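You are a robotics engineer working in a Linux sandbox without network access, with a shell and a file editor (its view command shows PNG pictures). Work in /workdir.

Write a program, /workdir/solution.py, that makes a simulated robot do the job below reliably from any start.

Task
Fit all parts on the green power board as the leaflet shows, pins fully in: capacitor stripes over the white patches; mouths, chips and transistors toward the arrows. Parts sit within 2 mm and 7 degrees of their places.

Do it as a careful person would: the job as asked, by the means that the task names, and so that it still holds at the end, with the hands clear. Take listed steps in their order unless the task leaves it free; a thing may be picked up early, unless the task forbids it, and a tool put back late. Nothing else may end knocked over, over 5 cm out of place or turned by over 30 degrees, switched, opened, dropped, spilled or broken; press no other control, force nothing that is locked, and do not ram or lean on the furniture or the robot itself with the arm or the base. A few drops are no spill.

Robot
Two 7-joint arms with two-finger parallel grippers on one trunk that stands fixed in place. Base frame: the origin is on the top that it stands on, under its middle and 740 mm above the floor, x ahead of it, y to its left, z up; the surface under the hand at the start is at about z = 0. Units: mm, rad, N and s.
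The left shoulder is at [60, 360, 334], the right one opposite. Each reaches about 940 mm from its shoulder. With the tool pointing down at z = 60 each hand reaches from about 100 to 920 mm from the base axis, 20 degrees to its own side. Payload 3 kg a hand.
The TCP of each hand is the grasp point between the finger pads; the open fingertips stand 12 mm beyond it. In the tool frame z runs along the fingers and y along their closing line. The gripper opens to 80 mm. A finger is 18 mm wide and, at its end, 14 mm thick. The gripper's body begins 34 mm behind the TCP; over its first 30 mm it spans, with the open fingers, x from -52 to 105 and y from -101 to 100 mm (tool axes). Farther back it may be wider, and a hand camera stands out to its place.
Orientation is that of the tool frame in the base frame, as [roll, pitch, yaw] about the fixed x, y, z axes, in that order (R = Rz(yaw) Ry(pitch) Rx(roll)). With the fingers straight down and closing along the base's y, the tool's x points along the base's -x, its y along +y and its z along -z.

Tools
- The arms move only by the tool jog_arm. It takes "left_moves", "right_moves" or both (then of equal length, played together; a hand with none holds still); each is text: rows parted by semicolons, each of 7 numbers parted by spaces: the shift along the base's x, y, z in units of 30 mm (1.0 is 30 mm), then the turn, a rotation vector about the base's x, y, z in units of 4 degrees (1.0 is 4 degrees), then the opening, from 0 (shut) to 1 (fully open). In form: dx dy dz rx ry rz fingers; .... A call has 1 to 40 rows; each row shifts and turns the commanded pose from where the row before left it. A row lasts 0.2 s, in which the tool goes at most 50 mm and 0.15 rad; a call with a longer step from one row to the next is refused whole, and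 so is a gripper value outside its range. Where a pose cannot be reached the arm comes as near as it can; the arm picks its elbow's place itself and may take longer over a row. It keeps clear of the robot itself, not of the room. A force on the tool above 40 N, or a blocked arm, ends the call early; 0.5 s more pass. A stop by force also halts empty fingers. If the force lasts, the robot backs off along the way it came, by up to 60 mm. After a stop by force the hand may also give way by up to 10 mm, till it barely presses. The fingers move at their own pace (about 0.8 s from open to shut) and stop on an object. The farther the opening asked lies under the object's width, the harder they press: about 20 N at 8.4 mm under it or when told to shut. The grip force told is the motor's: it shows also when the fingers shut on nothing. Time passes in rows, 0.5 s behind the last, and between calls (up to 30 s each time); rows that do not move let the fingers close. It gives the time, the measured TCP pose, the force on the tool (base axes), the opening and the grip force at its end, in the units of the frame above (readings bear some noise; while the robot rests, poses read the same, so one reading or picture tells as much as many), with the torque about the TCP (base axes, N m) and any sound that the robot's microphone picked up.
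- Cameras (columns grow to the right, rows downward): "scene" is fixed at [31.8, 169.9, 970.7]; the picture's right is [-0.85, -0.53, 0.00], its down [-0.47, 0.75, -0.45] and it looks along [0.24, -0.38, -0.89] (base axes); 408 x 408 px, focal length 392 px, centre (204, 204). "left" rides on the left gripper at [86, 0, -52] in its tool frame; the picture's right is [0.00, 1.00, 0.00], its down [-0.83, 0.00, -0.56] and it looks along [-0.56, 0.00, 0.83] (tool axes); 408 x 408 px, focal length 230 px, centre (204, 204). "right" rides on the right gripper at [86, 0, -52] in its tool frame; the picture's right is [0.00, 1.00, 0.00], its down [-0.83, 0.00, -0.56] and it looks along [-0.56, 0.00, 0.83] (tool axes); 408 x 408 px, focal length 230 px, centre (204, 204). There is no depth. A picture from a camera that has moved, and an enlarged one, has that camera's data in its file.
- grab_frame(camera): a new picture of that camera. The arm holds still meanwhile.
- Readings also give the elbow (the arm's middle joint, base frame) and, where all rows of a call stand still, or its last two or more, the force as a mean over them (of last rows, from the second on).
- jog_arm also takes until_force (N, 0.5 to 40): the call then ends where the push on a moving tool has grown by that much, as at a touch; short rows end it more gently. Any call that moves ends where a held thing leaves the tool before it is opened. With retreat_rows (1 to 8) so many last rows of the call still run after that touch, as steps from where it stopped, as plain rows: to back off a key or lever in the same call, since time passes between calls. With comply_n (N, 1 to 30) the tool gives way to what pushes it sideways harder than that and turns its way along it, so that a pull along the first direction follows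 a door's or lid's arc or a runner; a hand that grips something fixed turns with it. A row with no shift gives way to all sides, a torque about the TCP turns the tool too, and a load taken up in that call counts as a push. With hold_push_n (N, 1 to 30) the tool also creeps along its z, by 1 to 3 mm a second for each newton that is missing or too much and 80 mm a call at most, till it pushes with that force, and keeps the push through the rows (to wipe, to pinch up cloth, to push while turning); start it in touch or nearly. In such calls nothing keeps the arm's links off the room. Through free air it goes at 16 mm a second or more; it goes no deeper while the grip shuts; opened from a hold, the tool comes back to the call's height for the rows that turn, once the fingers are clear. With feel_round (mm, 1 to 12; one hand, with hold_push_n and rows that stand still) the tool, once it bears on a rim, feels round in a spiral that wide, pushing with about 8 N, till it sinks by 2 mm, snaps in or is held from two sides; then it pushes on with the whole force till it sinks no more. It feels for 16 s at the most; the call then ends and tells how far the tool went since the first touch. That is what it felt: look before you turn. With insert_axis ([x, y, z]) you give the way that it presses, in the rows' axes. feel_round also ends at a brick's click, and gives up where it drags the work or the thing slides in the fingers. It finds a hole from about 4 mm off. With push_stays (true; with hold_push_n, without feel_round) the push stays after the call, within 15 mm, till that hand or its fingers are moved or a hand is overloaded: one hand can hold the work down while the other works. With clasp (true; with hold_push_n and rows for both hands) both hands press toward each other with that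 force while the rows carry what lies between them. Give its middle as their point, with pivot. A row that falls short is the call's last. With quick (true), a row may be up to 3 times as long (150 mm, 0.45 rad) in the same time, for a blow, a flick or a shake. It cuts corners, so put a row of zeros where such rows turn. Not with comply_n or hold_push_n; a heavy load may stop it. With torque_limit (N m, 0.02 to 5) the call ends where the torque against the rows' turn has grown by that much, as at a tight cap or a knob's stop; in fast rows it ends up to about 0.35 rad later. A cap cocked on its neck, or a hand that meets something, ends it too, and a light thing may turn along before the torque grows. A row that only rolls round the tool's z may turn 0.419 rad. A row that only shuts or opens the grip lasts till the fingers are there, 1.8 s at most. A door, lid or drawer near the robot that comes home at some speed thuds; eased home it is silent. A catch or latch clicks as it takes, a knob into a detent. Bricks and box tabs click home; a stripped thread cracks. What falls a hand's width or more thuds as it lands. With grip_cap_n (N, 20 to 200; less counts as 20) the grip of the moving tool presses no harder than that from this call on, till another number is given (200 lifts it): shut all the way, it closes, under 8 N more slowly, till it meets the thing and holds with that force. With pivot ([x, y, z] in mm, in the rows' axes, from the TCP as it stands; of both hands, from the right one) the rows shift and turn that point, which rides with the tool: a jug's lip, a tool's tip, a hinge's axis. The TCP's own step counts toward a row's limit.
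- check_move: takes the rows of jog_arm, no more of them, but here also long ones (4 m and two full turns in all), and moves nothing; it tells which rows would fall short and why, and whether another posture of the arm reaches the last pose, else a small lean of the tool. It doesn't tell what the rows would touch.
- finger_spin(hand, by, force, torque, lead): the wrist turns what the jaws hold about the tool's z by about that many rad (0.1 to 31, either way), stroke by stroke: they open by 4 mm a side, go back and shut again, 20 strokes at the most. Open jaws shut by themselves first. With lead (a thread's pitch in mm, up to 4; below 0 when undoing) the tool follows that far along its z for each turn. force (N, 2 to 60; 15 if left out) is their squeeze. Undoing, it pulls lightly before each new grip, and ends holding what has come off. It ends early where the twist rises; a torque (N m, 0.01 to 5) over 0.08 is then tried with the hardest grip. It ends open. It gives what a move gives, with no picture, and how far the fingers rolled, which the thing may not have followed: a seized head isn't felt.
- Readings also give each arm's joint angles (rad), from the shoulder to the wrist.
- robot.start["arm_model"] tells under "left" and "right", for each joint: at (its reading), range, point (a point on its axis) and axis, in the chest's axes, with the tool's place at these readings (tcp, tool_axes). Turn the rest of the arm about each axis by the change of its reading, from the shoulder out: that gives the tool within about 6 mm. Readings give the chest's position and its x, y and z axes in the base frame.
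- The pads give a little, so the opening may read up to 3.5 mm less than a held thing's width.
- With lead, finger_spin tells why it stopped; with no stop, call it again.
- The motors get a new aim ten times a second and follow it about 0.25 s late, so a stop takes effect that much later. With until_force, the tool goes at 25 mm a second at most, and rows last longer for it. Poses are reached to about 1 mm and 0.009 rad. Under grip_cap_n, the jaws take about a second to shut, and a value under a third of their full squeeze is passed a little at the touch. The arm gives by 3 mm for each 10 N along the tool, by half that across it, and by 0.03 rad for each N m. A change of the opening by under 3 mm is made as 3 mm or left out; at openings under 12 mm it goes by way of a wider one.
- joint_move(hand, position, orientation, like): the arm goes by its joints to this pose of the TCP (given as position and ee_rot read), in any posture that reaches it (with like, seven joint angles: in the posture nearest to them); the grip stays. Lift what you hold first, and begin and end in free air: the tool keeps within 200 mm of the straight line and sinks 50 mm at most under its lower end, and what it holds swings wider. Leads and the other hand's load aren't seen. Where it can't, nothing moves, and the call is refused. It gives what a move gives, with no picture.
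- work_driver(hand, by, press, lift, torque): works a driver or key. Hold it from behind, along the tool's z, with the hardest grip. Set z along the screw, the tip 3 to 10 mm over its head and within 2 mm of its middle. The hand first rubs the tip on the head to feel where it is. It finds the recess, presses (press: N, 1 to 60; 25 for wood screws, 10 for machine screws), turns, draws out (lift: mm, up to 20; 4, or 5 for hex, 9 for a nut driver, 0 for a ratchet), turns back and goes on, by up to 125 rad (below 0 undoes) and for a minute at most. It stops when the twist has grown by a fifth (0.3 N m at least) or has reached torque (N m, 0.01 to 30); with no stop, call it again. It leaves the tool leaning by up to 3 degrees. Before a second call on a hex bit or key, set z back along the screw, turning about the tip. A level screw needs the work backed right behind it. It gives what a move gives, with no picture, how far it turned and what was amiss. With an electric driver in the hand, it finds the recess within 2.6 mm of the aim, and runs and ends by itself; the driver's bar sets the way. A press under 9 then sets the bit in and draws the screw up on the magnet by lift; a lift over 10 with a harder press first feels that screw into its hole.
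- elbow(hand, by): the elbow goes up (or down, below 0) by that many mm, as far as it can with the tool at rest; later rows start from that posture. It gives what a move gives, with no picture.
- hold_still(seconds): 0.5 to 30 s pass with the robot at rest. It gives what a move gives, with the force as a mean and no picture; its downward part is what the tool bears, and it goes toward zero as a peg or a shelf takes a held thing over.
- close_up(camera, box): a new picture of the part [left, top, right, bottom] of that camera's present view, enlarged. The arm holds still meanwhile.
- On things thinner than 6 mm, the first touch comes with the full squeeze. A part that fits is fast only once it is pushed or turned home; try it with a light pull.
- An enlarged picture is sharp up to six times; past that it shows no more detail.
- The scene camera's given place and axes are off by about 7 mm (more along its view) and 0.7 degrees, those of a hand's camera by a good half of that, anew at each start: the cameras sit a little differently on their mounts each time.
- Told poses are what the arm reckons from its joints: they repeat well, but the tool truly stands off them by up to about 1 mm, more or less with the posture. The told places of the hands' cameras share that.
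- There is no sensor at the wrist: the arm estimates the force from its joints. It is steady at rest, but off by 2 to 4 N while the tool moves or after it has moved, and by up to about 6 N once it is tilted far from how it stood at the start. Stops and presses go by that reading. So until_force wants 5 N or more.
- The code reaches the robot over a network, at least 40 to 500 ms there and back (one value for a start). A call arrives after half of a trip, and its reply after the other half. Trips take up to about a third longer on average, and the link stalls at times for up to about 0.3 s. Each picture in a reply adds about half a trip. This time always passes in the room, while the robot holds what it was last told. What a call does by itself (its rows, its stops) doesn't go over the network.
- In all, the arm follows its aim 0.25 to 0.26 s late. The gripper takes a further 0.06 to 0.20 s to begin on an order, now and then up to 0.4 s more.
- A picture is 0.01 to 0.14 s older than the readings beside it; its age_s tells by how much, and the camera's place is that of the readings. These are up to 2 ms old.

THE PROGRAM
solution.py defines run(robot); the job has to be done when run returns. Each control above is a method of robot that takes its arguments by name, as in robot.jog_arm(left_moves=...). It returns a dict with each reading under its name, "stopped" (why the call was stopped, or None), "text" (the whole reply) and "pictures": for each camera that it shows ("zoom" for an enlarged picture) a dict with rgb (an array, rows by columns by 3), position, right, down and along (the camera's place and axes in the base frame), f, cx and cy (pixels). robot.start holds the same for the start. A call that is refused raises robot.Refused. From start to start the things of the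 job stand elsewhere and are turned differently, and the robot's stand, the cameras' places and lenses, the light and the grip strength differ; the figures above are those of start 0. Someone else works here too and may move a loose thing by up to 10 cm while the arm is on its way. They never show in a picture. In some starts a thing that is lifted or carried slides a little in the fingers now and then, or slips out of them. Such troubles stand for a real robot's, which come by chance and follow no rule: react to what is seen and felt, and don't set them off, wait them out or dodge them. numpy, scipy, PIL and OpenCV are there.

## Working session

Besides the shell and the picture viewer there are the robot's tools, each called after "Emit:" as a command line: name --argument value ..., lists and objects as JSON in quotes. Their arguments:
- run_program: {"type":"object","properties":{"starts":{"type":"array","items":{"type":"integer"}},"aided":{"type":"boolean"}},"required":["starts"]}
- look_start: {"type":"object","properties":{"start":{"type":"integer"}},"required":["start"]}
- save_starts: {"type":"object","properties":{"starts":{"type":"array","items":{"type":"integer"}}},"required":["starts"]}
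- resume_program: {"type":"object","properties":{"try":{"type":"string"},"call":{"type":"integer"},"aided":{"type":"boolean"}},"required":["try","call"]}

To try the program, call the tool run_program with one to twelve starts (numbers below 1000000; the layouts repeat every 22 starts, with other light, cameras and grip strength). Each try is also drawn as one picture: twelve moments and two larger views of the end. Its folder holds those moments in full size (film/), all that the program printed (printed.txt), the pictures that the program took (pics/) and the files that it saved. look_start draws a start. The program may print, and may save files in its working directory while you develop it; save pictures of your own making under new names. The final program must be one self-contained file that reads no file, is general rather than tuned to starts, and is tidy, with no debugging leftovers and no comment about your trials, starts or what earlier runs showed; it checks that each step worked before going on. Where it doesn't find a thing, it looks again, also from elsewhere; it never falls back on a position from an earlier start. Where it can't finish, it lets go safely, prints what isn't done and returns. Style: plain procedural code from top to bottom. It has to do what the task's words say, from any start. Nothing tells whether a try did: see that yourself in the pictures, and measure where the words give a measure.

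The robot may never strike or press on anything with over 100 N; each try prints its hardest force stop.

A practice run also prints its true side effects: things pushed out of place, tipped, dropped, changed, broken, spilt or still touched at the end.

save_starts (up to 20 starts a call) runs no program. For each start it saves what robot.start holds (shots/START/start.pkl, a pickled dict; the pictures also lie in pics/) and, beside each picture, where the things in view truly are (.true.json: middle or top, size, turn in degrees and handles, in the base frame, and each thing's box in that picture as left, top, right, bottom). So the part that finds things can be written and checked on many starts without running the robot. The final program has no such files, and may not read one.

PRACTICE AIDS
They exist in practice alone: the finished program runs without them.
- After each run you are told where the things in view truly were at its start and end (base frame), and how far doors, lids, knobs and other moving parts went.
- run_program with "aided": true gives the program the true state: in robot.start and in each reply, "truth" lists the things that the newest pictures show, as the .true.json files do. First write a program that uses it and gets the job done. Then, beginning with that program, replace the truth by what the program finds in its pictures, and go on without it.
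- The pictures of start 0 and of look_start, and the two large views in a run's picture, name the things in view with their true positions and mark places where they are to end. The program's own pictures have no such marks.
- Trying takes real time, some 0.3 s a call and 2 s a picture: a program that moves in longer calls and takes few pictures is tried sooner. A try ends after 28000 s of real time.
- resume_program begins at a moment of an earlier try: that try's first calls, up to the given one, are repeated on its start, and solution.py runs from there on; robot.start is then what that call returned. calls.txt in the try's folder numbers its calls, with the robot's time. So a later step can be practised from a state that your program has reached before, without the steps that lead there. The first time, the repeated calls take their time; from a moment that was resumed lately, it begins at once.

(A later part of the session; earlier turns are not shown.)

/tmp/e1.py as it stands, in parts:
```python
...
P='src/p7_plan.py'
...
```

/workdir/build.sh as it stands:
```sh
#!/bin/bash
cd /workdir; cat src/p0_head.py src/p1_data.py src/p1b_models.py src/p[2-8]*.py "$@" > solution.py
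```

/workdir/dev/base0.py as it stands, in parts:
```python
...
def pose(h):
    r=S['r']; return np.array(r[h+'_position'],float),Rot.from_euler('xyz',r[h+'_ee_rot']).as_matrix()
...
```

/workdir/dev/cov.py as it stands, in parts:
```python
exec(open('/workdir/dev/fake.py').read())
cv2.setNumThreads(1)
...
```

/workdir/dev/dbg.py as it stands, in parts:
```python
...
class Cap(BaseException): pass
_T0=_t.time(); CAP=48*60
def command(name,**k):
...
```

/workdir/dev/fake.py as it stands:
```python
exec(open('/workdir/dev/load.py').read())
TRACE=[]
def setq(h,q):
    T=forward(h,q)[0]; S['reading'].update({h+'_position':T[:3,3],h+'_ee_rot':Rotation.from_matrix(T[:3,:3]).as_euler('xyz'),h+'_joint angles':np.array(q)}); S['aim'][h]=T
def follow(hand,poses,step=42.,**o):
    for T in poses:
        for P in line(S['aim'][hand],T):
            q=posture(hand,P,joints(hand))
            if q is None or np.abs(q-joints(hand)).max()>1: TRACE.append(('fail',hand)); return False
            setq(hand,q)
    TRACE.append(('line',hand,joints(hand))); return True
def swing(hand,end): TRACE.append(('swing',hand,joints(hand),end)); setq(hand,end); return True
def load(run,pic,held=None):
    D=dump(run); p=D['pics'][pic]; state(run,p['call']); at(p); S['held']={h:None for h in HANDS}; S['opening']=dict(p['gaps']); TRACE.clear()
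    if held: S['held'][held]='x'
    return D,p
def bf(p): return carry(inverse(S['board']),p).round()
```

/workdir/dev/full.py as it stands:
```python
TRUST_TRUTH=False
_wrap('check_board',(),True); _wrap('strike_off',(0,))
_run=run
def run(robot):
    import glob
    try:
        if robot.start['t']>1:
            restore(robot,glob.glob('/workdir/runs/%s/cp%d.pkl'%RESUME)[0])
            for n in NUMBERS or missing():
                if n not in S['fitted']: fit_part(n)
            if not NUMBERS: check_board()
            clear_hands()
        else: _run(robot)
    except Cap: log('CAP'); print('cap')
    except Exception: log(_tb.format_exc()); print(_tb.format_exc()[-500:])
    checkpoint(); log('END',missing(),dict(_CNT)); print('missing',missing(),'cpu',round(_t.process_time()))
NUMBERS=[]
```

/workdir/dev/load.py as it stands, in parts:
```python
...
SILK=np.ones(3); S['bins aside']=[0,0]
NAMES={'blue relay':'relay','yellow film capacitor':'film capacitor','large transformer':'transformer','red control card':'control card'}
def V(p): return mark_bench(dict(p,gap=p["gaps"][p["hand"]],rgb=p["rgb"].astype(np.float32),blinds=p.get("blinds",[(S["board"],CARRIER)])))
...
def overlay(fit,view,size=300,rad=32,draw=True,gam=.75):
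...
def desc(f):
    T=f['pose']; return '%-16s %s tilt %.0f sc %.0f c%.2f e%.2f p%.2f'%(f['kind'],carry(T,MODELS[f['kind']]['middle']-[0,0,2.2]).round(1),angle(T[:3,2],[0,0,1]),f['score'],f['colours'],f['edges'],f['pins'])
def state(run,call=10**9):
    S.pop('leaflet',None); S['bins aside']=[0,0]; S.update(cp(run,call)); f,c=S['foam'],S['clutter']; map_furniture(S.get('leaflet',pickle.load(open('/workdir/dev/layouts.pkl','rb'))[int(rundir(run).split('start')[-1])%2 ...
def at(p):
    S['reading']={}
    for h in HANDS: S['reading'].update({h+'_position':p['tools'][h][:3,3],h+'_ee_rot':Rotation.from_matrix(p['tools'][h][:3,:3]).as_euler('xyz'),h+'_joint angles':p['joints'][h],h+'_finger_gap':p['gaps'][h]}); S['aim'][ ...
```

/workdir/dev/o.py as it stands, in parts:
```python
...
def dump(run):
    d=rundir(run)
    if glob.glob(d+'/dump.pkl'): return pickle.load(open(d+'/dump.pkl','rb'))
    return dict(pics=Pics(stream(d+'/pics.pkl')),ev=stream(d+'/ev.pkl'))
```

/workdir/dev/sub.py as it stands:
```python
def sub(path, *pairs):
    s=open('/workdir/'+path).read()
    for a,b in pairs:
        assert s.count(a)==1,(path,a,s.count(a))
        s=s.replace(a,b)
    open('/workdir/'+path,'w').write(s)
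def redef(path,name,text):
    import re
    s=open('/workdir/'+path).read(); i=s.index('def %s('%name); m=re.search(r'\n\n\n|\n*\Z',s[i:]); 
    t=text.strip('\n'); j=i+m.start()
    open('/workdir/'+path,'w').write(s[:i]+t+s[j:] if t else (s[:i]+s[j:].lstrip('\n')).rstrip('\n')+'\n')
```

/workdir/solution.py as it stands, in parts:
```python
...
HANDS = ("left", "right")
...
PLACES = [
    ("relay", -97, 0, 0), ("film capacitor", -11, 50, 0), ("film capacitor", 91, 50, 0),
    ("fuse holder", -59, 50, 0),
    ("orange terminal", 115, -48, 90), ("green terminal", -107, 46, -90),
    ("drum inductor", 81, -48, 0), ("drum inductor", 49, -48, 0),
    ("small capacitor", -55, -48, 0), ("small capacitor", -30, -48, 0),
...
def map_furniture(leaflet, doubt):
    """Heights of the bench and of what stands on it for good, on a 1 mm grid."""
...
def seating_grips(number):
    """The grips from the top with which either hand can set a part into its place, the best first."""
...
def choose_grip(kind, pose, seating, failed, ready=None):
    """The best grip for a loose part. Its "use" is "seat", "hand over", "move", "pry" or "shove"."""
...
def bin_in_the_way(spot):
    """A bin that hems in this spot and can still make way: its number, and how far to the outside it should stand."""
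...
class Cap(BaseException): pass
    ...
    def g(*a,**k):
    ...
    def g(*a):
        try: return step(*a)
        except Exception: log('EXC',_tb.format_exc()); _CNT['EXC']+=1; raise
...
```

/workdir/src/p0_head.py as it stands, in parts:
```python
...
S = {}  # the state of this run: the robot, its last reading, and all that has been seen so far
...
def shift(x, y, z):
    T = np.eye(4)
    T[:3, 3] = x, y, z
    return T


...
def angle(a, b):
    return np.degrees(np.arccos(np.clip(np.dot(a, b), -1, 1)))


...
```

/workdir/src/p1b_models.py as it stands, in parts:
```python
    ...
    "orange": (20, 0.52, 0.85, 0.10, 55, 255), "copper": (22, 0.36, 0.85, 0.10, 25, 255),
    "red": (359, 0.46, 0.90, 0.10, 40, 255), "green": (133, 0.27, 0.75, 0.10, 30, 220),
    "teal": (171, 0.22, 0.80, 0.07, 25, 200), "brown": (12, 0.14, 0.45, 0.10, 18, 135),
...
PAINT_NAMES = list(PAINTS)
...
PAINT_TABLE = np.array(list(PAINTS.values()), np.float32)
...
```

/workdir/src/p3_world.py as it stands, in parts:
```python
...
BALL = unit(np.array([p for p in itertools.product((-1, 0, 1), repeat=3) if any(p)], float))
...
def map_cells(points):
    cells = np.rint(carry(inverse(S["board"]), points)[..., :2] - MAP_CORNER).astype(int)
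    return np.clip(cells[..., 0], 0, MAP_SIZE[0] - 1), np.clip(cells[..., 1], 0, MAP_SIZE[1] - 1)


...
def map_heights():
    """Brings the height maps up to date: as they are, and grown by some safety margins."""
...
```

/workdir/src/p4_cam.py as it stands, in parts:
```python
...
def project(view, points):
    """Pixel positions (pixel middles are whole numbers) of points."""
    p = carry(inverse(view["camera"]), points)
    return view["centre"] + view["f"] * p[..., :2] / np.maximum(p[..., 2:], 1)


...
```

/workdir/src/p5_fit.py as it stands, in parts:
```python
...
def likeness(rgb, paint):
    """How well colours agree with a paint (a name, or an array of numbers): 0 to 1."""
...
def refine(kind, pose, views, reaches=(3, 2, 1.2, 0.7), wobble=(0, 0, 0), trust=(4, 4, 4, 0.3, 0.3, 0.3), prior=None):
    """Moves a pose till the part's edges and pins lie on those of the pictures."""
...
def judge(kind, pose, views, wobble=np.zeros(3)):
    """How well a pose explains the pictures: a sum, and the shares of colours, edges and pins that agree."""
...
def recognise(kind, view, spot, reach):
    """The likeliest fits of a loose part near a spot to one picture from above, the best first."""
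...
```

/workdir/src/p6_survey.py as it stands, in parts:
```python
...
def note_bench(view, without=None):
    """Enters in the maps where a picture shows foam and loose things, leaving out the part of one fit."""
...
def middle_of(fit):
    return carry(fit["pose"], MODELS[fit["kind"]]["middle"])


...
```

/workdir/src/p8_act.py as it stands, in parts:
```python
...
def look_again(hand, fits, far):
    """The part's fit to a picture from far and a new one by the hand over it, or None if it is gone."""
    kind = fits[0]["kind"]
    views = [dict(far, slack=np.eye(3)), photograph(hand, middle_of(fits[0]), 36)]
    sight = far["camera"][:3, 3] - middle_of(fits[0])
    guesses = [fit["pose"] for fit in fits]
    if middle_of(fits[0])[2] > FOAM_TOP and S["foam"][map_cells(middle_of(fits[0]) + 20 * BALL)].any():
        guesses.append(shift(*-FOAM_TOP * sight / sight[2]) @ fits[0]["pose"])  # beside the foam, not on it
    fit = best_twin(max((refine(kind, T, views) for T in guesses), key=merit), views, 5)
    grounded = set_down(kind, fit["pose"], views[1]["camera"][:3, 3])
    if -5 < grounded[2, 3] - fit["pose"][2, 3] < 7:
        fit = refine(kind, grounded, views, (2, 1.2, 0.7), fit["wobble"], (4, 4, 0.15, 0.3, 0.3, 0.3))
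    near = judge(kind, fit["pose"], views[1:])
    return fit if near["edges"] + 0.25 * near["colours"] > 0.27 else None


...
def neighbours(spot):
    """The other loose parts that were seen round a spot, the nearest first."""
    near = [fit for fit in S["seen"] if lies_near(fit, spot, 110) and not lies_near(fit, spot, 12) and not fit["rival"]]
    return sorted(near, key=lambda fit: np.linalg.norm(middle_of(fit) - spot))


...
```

```bash
cd /workdir; export OMP_NUM_THREADS=1; ./build.sh; cat dev/load.py | head -30; grep -n "look_again\|examine" runs/035_start21/log.txt | cut -c1-200 | head -4; cat > dev/t30.py <<'E'
exec(open('/workdir/dev/fake.py').read())
cv2.setNumThreads(1)
run='035_start10'; D=dump(run)
for n in (27,30,29):
    p=D['pics'][n]; state(run,p['call']); at(p); v=V(p)
    spot=np.array([92,-504,5.])
    px=np.rint(project(v,spot)).astype(int); patch=v['rgb'][px[1]-20:px[1]+21:10,px[0]-20:px[0]+21:10].reshape(-1,3)
    if n==27: print(patch.round().astype(int).tolist(), likeness(patch,'red').round(1), likeness(patch,'foam').round(1), v['bare'][px[1],px[0]], v['pads'][px[1],px[0]])
    for pale in (0.46,0.28):
        PAINT_TABLE[PAINT_NAMES.index('red'),1]=pale
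        f=recognise('control card',v,spot,16)
        print(n,pale,[(middle_of(x).round().tolist(),round(angle(x['pose'][:3,2],[0,0,1])),round(x['score'])) for x in f[:2]],flush=True)
E
timeout 200 python3 dev/t30.py
```

```text
import glob as _g,time
exec(open('/workdir/dev/o.py').read())
for _f in sorted(_g.glob('/workdir/src/p*.py')): exec(compile(open(_f).read(),_f,'exec'))
SILK=np.ones(3); S['bins aside']=[0,0]
NAMES={'blue relay':'relay','yellow film capacitor':'film capacitor','large transformer':'transformer','red control card':'control card'}
def V(p): return mark_bench(dict(p,gap=p["gaps"][p["hand"]],rgb=p["rgb"].astype(np.float32),blinds=p.get("blinds",[(S["board"],CARRIER)])))
def world(D):
    S.update(D['S']); S['fitted']=[]; S['seen']=[]; map_furniture(); [note_bench(V(p)) for p in D['pics'] if p['tag']=='survey']; map_heights()
def overlay(fit,view,size=300,rad=32,draw=True,gam=.75):
    m=MODELS[fit['kind']]; view=shifted(view,fit['wobble']); c=carry(fit['pose'],m['middle']); px=project(view,c); s=size/2/(view['f']*rad/np.linalg.norm(c-view['camera'][:3,3]))
    A=np.array([[s,0,size/2-s*px[0]],[0,s,size/2-s*px[1]]]); im=cv2.warpAffine(view['rgb'],A,(size,size),flags=cv2.INTER_CUBIC); im=(255*(np.clip(im,0,255)/255)**gam).astype(np.uint8)
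    if draw:
      for me,col in ((measure_edges,(0,255,255)),(measure_pins,(255,0,255))):
        r=me(m,fit['pose'],view,.6)
        for p,e,o in zip(project(view,r[:,:3])@A[:,:2].T+A[:,2],r[:,7],r[:,6]):
            cv2.circle(im,(int(p[0]*16),int(p[1]*16)),12,col if e>.25 and abs(o)<.4 else (255,60,0),-1,cv2.LINE_AA,4)
      cv2.putText(im,'%.0f c%.2f e%.2f p%.2f'%(fit['score'],fit['colours'],fit['edges'],fit['pins']),(2,12),0,.42,(255,255,255))
    return im
def desc(f):
    T=f['pose']; return '%-16s %s tilt %.0f sc %.0f c%.2f e%.2f p%.2f'%(f['kind'],carry(T,MODELS[f['kind']]['middle']-[0,0,2.2]).round(1),angle(T[:3,2],[0,0,1]),f['score'],f['colours'],f['edges'],f['pins'])
def state(run,call=10**9):
    S.pop('leaflet',None); S['bins aside']=[0,0]; S.update(cp(run,call)); f,c=S['foam'],S['clutter']; map_furniture(S.get('leaflet',pickle.load(open('/workdir/dev/layouts.pkl','rb'))[int(rundir(run).split('start')[-1])%22]['leaflet']),5); S.update(foam=f,clutter=c); map_heights()
def at(p):
    S['reading']={}
    for h in HANDS: S['reading'].update({h+'_position':p['tools'][h][:3,3],h+'_ee_rot':Rotation.from_matrix(p['tools'][h][:3,:3]).as_euler('xyz'),h+'_joint angles':p['joints'][h],h+'_finger_gap':p['gaps'][h]}); S['aim'][h]=p['tools'][h]
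3:  46  112    examine <ring ch 168 -250 20 t90 s-8 c0.18 e0.29 p0.00> -> None T:d314 dz3 t0 p18-18 cpu8
5:  48  122    examine <large c 156 -264 12 t89 s243 c0.79 e0.31 p0.00> -> [[4 <large c 156 -266 20 t89 s245 c0.82 e0.40 p0.63>] pic19] T:d433 dz7 t90 p19-19 cpu11
6:  53  143    look_again -> None T:d433 dz7 t90 p20-20 
8:  57  152    examine <large c 156 -266 20 t89 s500 c1.00 e1.00 p0.00> -> [[4 <large c 155 -265 20 t89 s246 c0.82 e0.40 p0.69>] pic21] T:d433 dz7 t90 p21-21 
[[148, 97, 100], [166, 101, 103], [169, 101, 104], [167, 99, 103], [165, 99, 102], [135, 94, 97], [158, 101, 104], [168, 103, 106], [167, 100, 104], [167, 101, 105], [52, 43, 48], [150, 98, 102], [163, 103, 106], [166, 102, 105], [164, 100, 103], [63, 63, 66], [136, 96, 100], [156, 101, 103], [164, 101, 104], [161, 96, 98], [60, 61, 64], [124, 96, 98], [148, 98, 101], [163, 100, 103], [157, 94, 97]] [0.  0.2 0.3 0.3 0.3 0.  0.1 0.2 0.3 0.2 0.  0.  0.1 0.2 0.2 0.  0.  0.  0.2 0.4 0.  0.  0.  0.2 0.3] [0.8 0.5 0.5 0.6 0.5 0.9 0.7 0.6 0.6 0.6 0.9 0.9 0.7 0.6 0.6 0.  1.  0.7 0.6 0.5 0.  1.  0.8 0.6 0.6] 0.6682516 1
27 0.46 [([82.0, -508.0, 16.0], 1, 49), ([83.0, -509.0, 21.0], 2, 47)]
27 0.28 [([93.0, -504.0, 4.0], 98, 306), ([93.0, -504.0, 4.0], 98, 306)]
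30 0.46 [([82.0, -509.0, 16.0], 0, 48), ([82.0, -509.0, 21.0], 1, 44)]
30 0.28 [([93.0, -504.0, 4.0], 98, 252), ([93.0, -504.0, 4.0], 95, 252)]
29 0.46 [([93.0, -504.0, 4.0], 92, 165), ([93.0, -504.0, 4.0], 92, 164)]
29 0.28 [([93.0, -504.0, 4.0], 97, 319), ([93.0, -504.0, 4.0], 98, 318)]
```

```bash
cd /workdir; export OMP_NUM_THREADS=1; sed -i 's/for pale in (0.46,0.28)/for pale in (0.41,0.38)/; s/if n==27: print.*/pass/' dev/t30.py; (timeout 200 python3 dev/t30.py > /tmp/a.txt 2>&1 &) ; cat > dev/t31.py <<'E'
exec(open('/workdir/dev/fake.py').read())
cv2.setNumThreads(1)
run='035_start21'; D=dump(run)
e=[e for e in D['ev'] if e[0]=='examine' and e[2] and e[7]==20][0]
state(run,e[3]); p=D['pics'][19]; at(p); note_bench(V(p),e[2][0][0]); map_heights(); q=D['pics'][20]
photograph=lambda *a: V(q)
t=time.process_time(); f=look_again(q['hand'],e[2][0],V(p)); print(f and desc(f), time.process_time()-t)
E
timeout 100 python3 dev/t31.py; sleep 20; cat /tmp/a.txt
```

```text
None 0.769761331
27 0.41 [([93.0, -504.0, 4.0], 94, 231), ([93.0, -504.0, 4.0], 94, 228)]
27 0.38 [([93.0, -504.0, 4.0], 92, 255), ([93.0, -504.0, 4.0], 92, 254)]
30 0.41 [([93.0, -504.0, 4.0], 92, 183), ([93.0, -504.0, 4.0], 92, 182)]
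30 0.38 [([93.0, -504.0, 4.0], 92, 205), ([93.0, -504.0, 4.0], 92, 205)]
29 0.41 [([93.0, -504.0, 4.0], 91, 262), ([93.0, -504.0, 4.0], 91, 261)]
29 0.38 [([93.0, -504.0, 4.0], 92, 275), ([93.0, -504.0, 4.0], 91, 275)]
```

```bash
cd /workdir; export OMP_NUM_THREADS=1; sed -i 's/"red": (359, 0.46,/"red": (359, 0.40,/' src/p1b_models.py; cat >> dev/t31.py <<'E'
fits=e[2][0]; kind=fits[0]['kind']; far=V(p); views=[dict(far,slack=np.eye(3)),V(q)]; sight=far['camera'][:3,3]-middle_of(fits[0])
print(S['foam'][map_cells(middle_of(fits[0])+20*BALL)].any(), far['camera'][:3,3].round(), q['camera'][:3,3].round())
ims=[]
for up in (-12,-8,-4,0,4,8):
    f=refine(kind,shift(*up*sight/sight[2])@fits[0]['pose'],views); n=judge(kind,f['pose'],views[1:]); print(up,desc(f),'near e%.2f c%.2f'%(n['edges'],n['colours']))
    if up in(-8,0): ims+= [overlay(f,v,340) for v in views]
cv2.imwrite('/workdir/v/a.png',np.hstack(ims)[...,::-1])
E
timeout 100 python3 dev/t31.py
```

```text
None 0.771696382
True [ 156. -265.  243.] [ 287. -245.   70.]
-12 large capacitor  [ 154.2 -264.    10.5] tilt 87 sc 334 c0.58 e0.27 p0.76 near e0.11 c0.21
-8 large capacitor  [ 153.5 -264.5   13.2] tilt 90 sc 432 c0.67 e0.39 p0.90 near e0.31 c0.41
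-4 large capacitor  [ 153.6 -264.5   13.3] tilt 90 sc 431 c0.67 e0.39 p0.90 near e0.31 c0.41
0 large capacitor  [ 153.9 -264.8   19.2] tilt 90 sc 241 c0.45 e0.19 p0.72 near e0.08 c0.07
4 large capacitor  [ 153.9 -264.8   24.5] tilt 97 sc 145 c0.28 e0.20 p0.42 near e0.07 c-0.17
8 large capacitor  [ 154.1 -265.1   26.4] tilt 91 sc 147 c0.30 e0.18 p0.35 near e0.08 c-0.12
```

View /workdir/v/a.png

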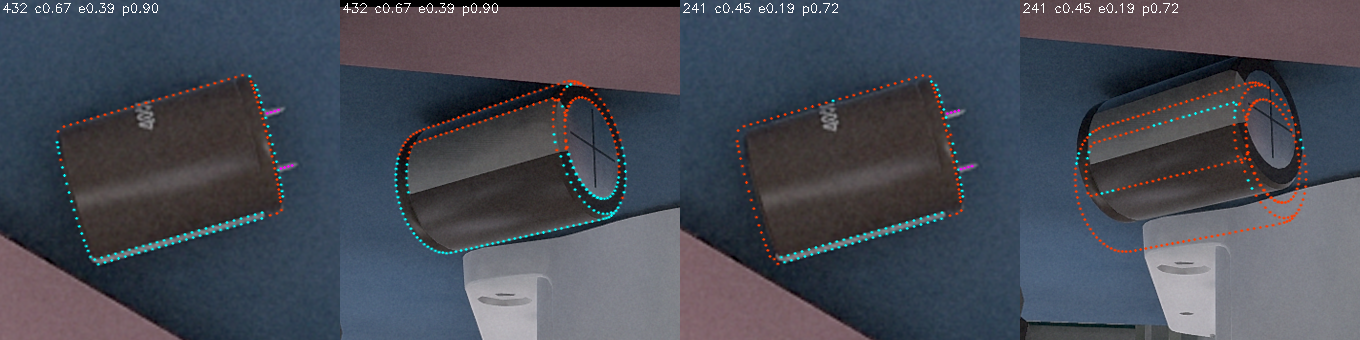

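```bash
cd /workdir; export OMP_NUM_THREADS=1; python3 - <<'E'
exec(open('dev/sub.py').read())
sub('src/p8_act.py',('''        fit = refine(kind, grounded, views, (2, 1.2, 0.7), fit["wobble"], (4, 4, 0.15, 0.3, 0.3, 0.3))
''','''        resting = refine(kind, grounded, views, (2, 1.2, 0.7), fit["wobble"], (4, 4, 0.15, 0.3, 0.3, 0.3))
        fit = resting if resting["score"] > 0.65 * fit["score"] else fit
'''))
E
timeout 100 python3 dev/t31.py | head -1; grep -n "examine\|choose_grip" runs/035_start9/log.txt | grep -A1 "orange\|termin" | cut -c1-200 | head -6; cat src/p2_arm.py | sed -n 1,20p >/dev/null; grep -n "def command" -A32 src/p3_world.py src/p2_arm.py src/p4_cam.py | cut -c1-170
```

```text
large capacitor  [ 153.5 -264.5   13.2] tilt 90 sc 432 c0.67 e0.39 p0.90 0.8010933359999999
45: 140  324  examine <orange  622 -175 6 t90 s32 c0.75 e0.47 p0.14> -> [[4 <orange  623 -175 7 t87 s197 c0.93 e0.75 p0.94>] pic30] T:d2 dz-1 t90 p30-30 cpu11
46: 140  324  choose_grip -> {r moveR w25+10 c8.0 12.3 -13.0 6.7 sl87 cl101}   
--
50: 158  370  examine <orange  623 -175 7 t90 s500 c1.00 e1.00 p0.00> -> [[4 <orange  634 -170 7 t86 s177 c0.87 e0.65 p0.97>] pic32] T:d2 dz-0 t90 p32-32 
51: 158  370  choose_grip -> {r shove w0+80 c12.8 -21.4 -12.5 -40.3 sl83 cl68}   cpu38
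56: 167  418  examine <orange  623 -188 7 t86 s500 c1.00 e1.00 p0.00> -> [[4 <orange  632 -181 7 t85 s175 c0.87 e0.63 p0.98>] pic33] T:d3 dz-0 t90 p33-33 
src/p2_arm.py:59:def command(name, **arguments):
src/p2_arm.py-60-    """Calls the robot, keeps its reading, and notes where a part has left the fingers."""
src/p2_arm.py-61-    before = {hand: tool(hand)[:3, 3] for hand in HANDS}
src/p2_arm.py-62-    reply = getattr(S["robot"], name)(**arguments)
src/p2_arm.py-63-    if "left_position" in reply:
src/p2_arm.py-64-        S["reading"] = reply
src/p2_arm.py-65-        for hand in HANDS:
src/p2_arm.py-66-            if S["held"][hand] and gap(hand) < 0.6:
src/p2_arm.py-67-                S["held"][hand], S["lost at"] = None, [tool(hand)[:3, 3], before[hand]]
src/p2_arm.py-68-    return reply
src/p2_arm.py-69-
src/p2_arm.py-70-
src/p2_arm.py-71-def tool(hand):
src/p2_arm.py-72-    T = shift(*S["reading"][hand + "_position"])
src/p2_arm.py-73-    T[:3, :3] = Rotation.from_euler("xyz", S["reading"][hand + "_ee_rot"]).as_matrix()
src/p2_arm.py-74-    return T
src/p2_arm.py-75-
src/p2_arm.py-76-
src/p2_arm.py-77-def joints(hand):
src/p2_arm.py-78-    return np.array(S["reading"][hand + "_joint angles"])
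src/p2_arm.py-79-
src/p2_arm.py-80-
src/p2_arm.py-81-def gap(hand):
src/p2_arm.py-82-    return S["reading"][hand + "_finger_gap"]
src/p2_arm.py-83-
src/p2_arm.py-84-
src/p2_arm.py-85-def row(move, opening):
src/p2_arm.py-86-    """A row of jog_arm for a shift and rotation vector."""
src/p2_arm.py-87-    return " ".join("%.5f" % x for x in (*move[:3] / 30, *np.degrees(move[3:]) / 4, min(opening / 80, 1)))
src/p2_arm.py-88-
src/p2_arm.py-89-
src/p2_arm.py-90-def rows_through(hand, poses, step):
src/p2_arm.py-91-    """Rows of jog_arm that lead from the commanded pose through these poses."""
```

```bash
cd /workdir; export OMP_NUM_THREADS=1; cat > dev/t32.py <<'E'
exec(open('/workdir/dev/fake.py').read())
cv2.setNumThreads(1)
run='035_start9'; D=dump(run)
e=min([e for e in D['ev'] if e[0]=='examine' and e[2]],key=lambda e:abs(e[4]-140)); state(run,e[3]); p=D['pics'][e[7]-1]; at(p); fit=e[2][0][0]; kind,pose=fit['kind'],fit['pose']
S['held']={h:None for h in HANDS}; S['opening']={h:40 for h in HANDS}; note_bench(V(p),fit); map_heights(); S['setbacks']=[]; S['put down']=0
n=[i for i,P in enumerate(PLACES) if P[0]==kind][0]; seating=seating_grips(n)
print(kind,choose_grip(kind,pose,seating,[]),bin_in_the_way(pose[:3,3]),[f['kind'] for f in neighbours(middle_of(fit))])
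S['bins aside'][1]=44; map_furniture(S['leaflet'],5); g=choose_grip(kind,pose,seating,[]); print(g and (g['use'],g['cost'],g.get('rough')))
E
timeout 200 python3 dev/t32.py
cat > dev/names.py <<'E'
import ast,builtins,sys,re
src=open('/workdir/solution.py').read(); G={}; exec(compile(src,'s','exec'),G)
import dis,types
def walk(c):
    for i in dis.get_instructions(c):
        if i.opname in('LOAD_GLOBAL','LOAD_NAME'): yield i.argval
    for k in c.co_consts:
        if isinstance(k,types.CodeType): yield from walk(k)
used=set(walk(compile(src,'s','exec')))
print('undefined',[n for n in used if n not in G and not hasattr(builtins,n)])
print('unused',[n for n in G if n not in used and not n.startswith('__')])
print('keys',sorted(set(re.findall(r'S(?:\[|\.get\(|\.pop\()"([^"]+)"',src))))
print('longest line',max(map(len,src.splitlines())),'lines',src.count('\n'))
E
./build.sh; python3 dev/names.py
```

```text
orange terminal None (1, 44) ['control card']
('move', np.float64(6.589924078800735), True)
undefined []
unused ['ndimage', 'run']
keys ['aim', 'arms', 'balance', 'bins aside', 'board', 'board of', 'clutter', 'fitted', 'foam', 'furniture', 'heights', 'held', 'leaflet', 'lens', 'lost at', 'mount', 'opening', 'put down', 'reading', 'robot', 'seen', 'setbacks', 'working']
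longest line 135 lines 2435
```

```bash
cd /workdir; grep -n "ndimage" src/*.py dev/dbg.py dev/full.py; sed -i '/^from scipy import ndimage$/d' src/p0_head.py; sed -i 's/CAP=48\*60/CAP=142*60/' dev/dbg.py; ./build.sh; python3 dev/names.py | head -2; cp solution.py dev/tidy036.py; rm -rf src036; cp -r src src036; ./build.sh dev/dbg.py dev/full.py; python3 -c "
G={}; exec(open('solution.py').read(),G); print(G['CAP'],G['TRUST_TRUTH'],G['TIME_LIMIT'])"; df -h /workdir | tail -1; ps aux --sort=-%cpu | head -4 | cut -c1-150
```

```text
src/p0_head.py:15:from scipy import ndimage
undefined []
unused ['run']
8520 False 4500
/dev/vda        252G  2.9G   79G   4% /
USER       PID %CPU %MEM    VSZ   RSS TTY      STAT START   TIME COMMAND
root         1  2.5  0.3  62692 12784 ?        S<Ll 05:24   0:11 /process_api --firecracker-init --addr 0.0.0.0:2024 --max-ws-buffer-size 32768 --bloc
root       302  0.4  0.0      0     0 ?        I    05:24   0:02 [kworker/0:2-events]
```

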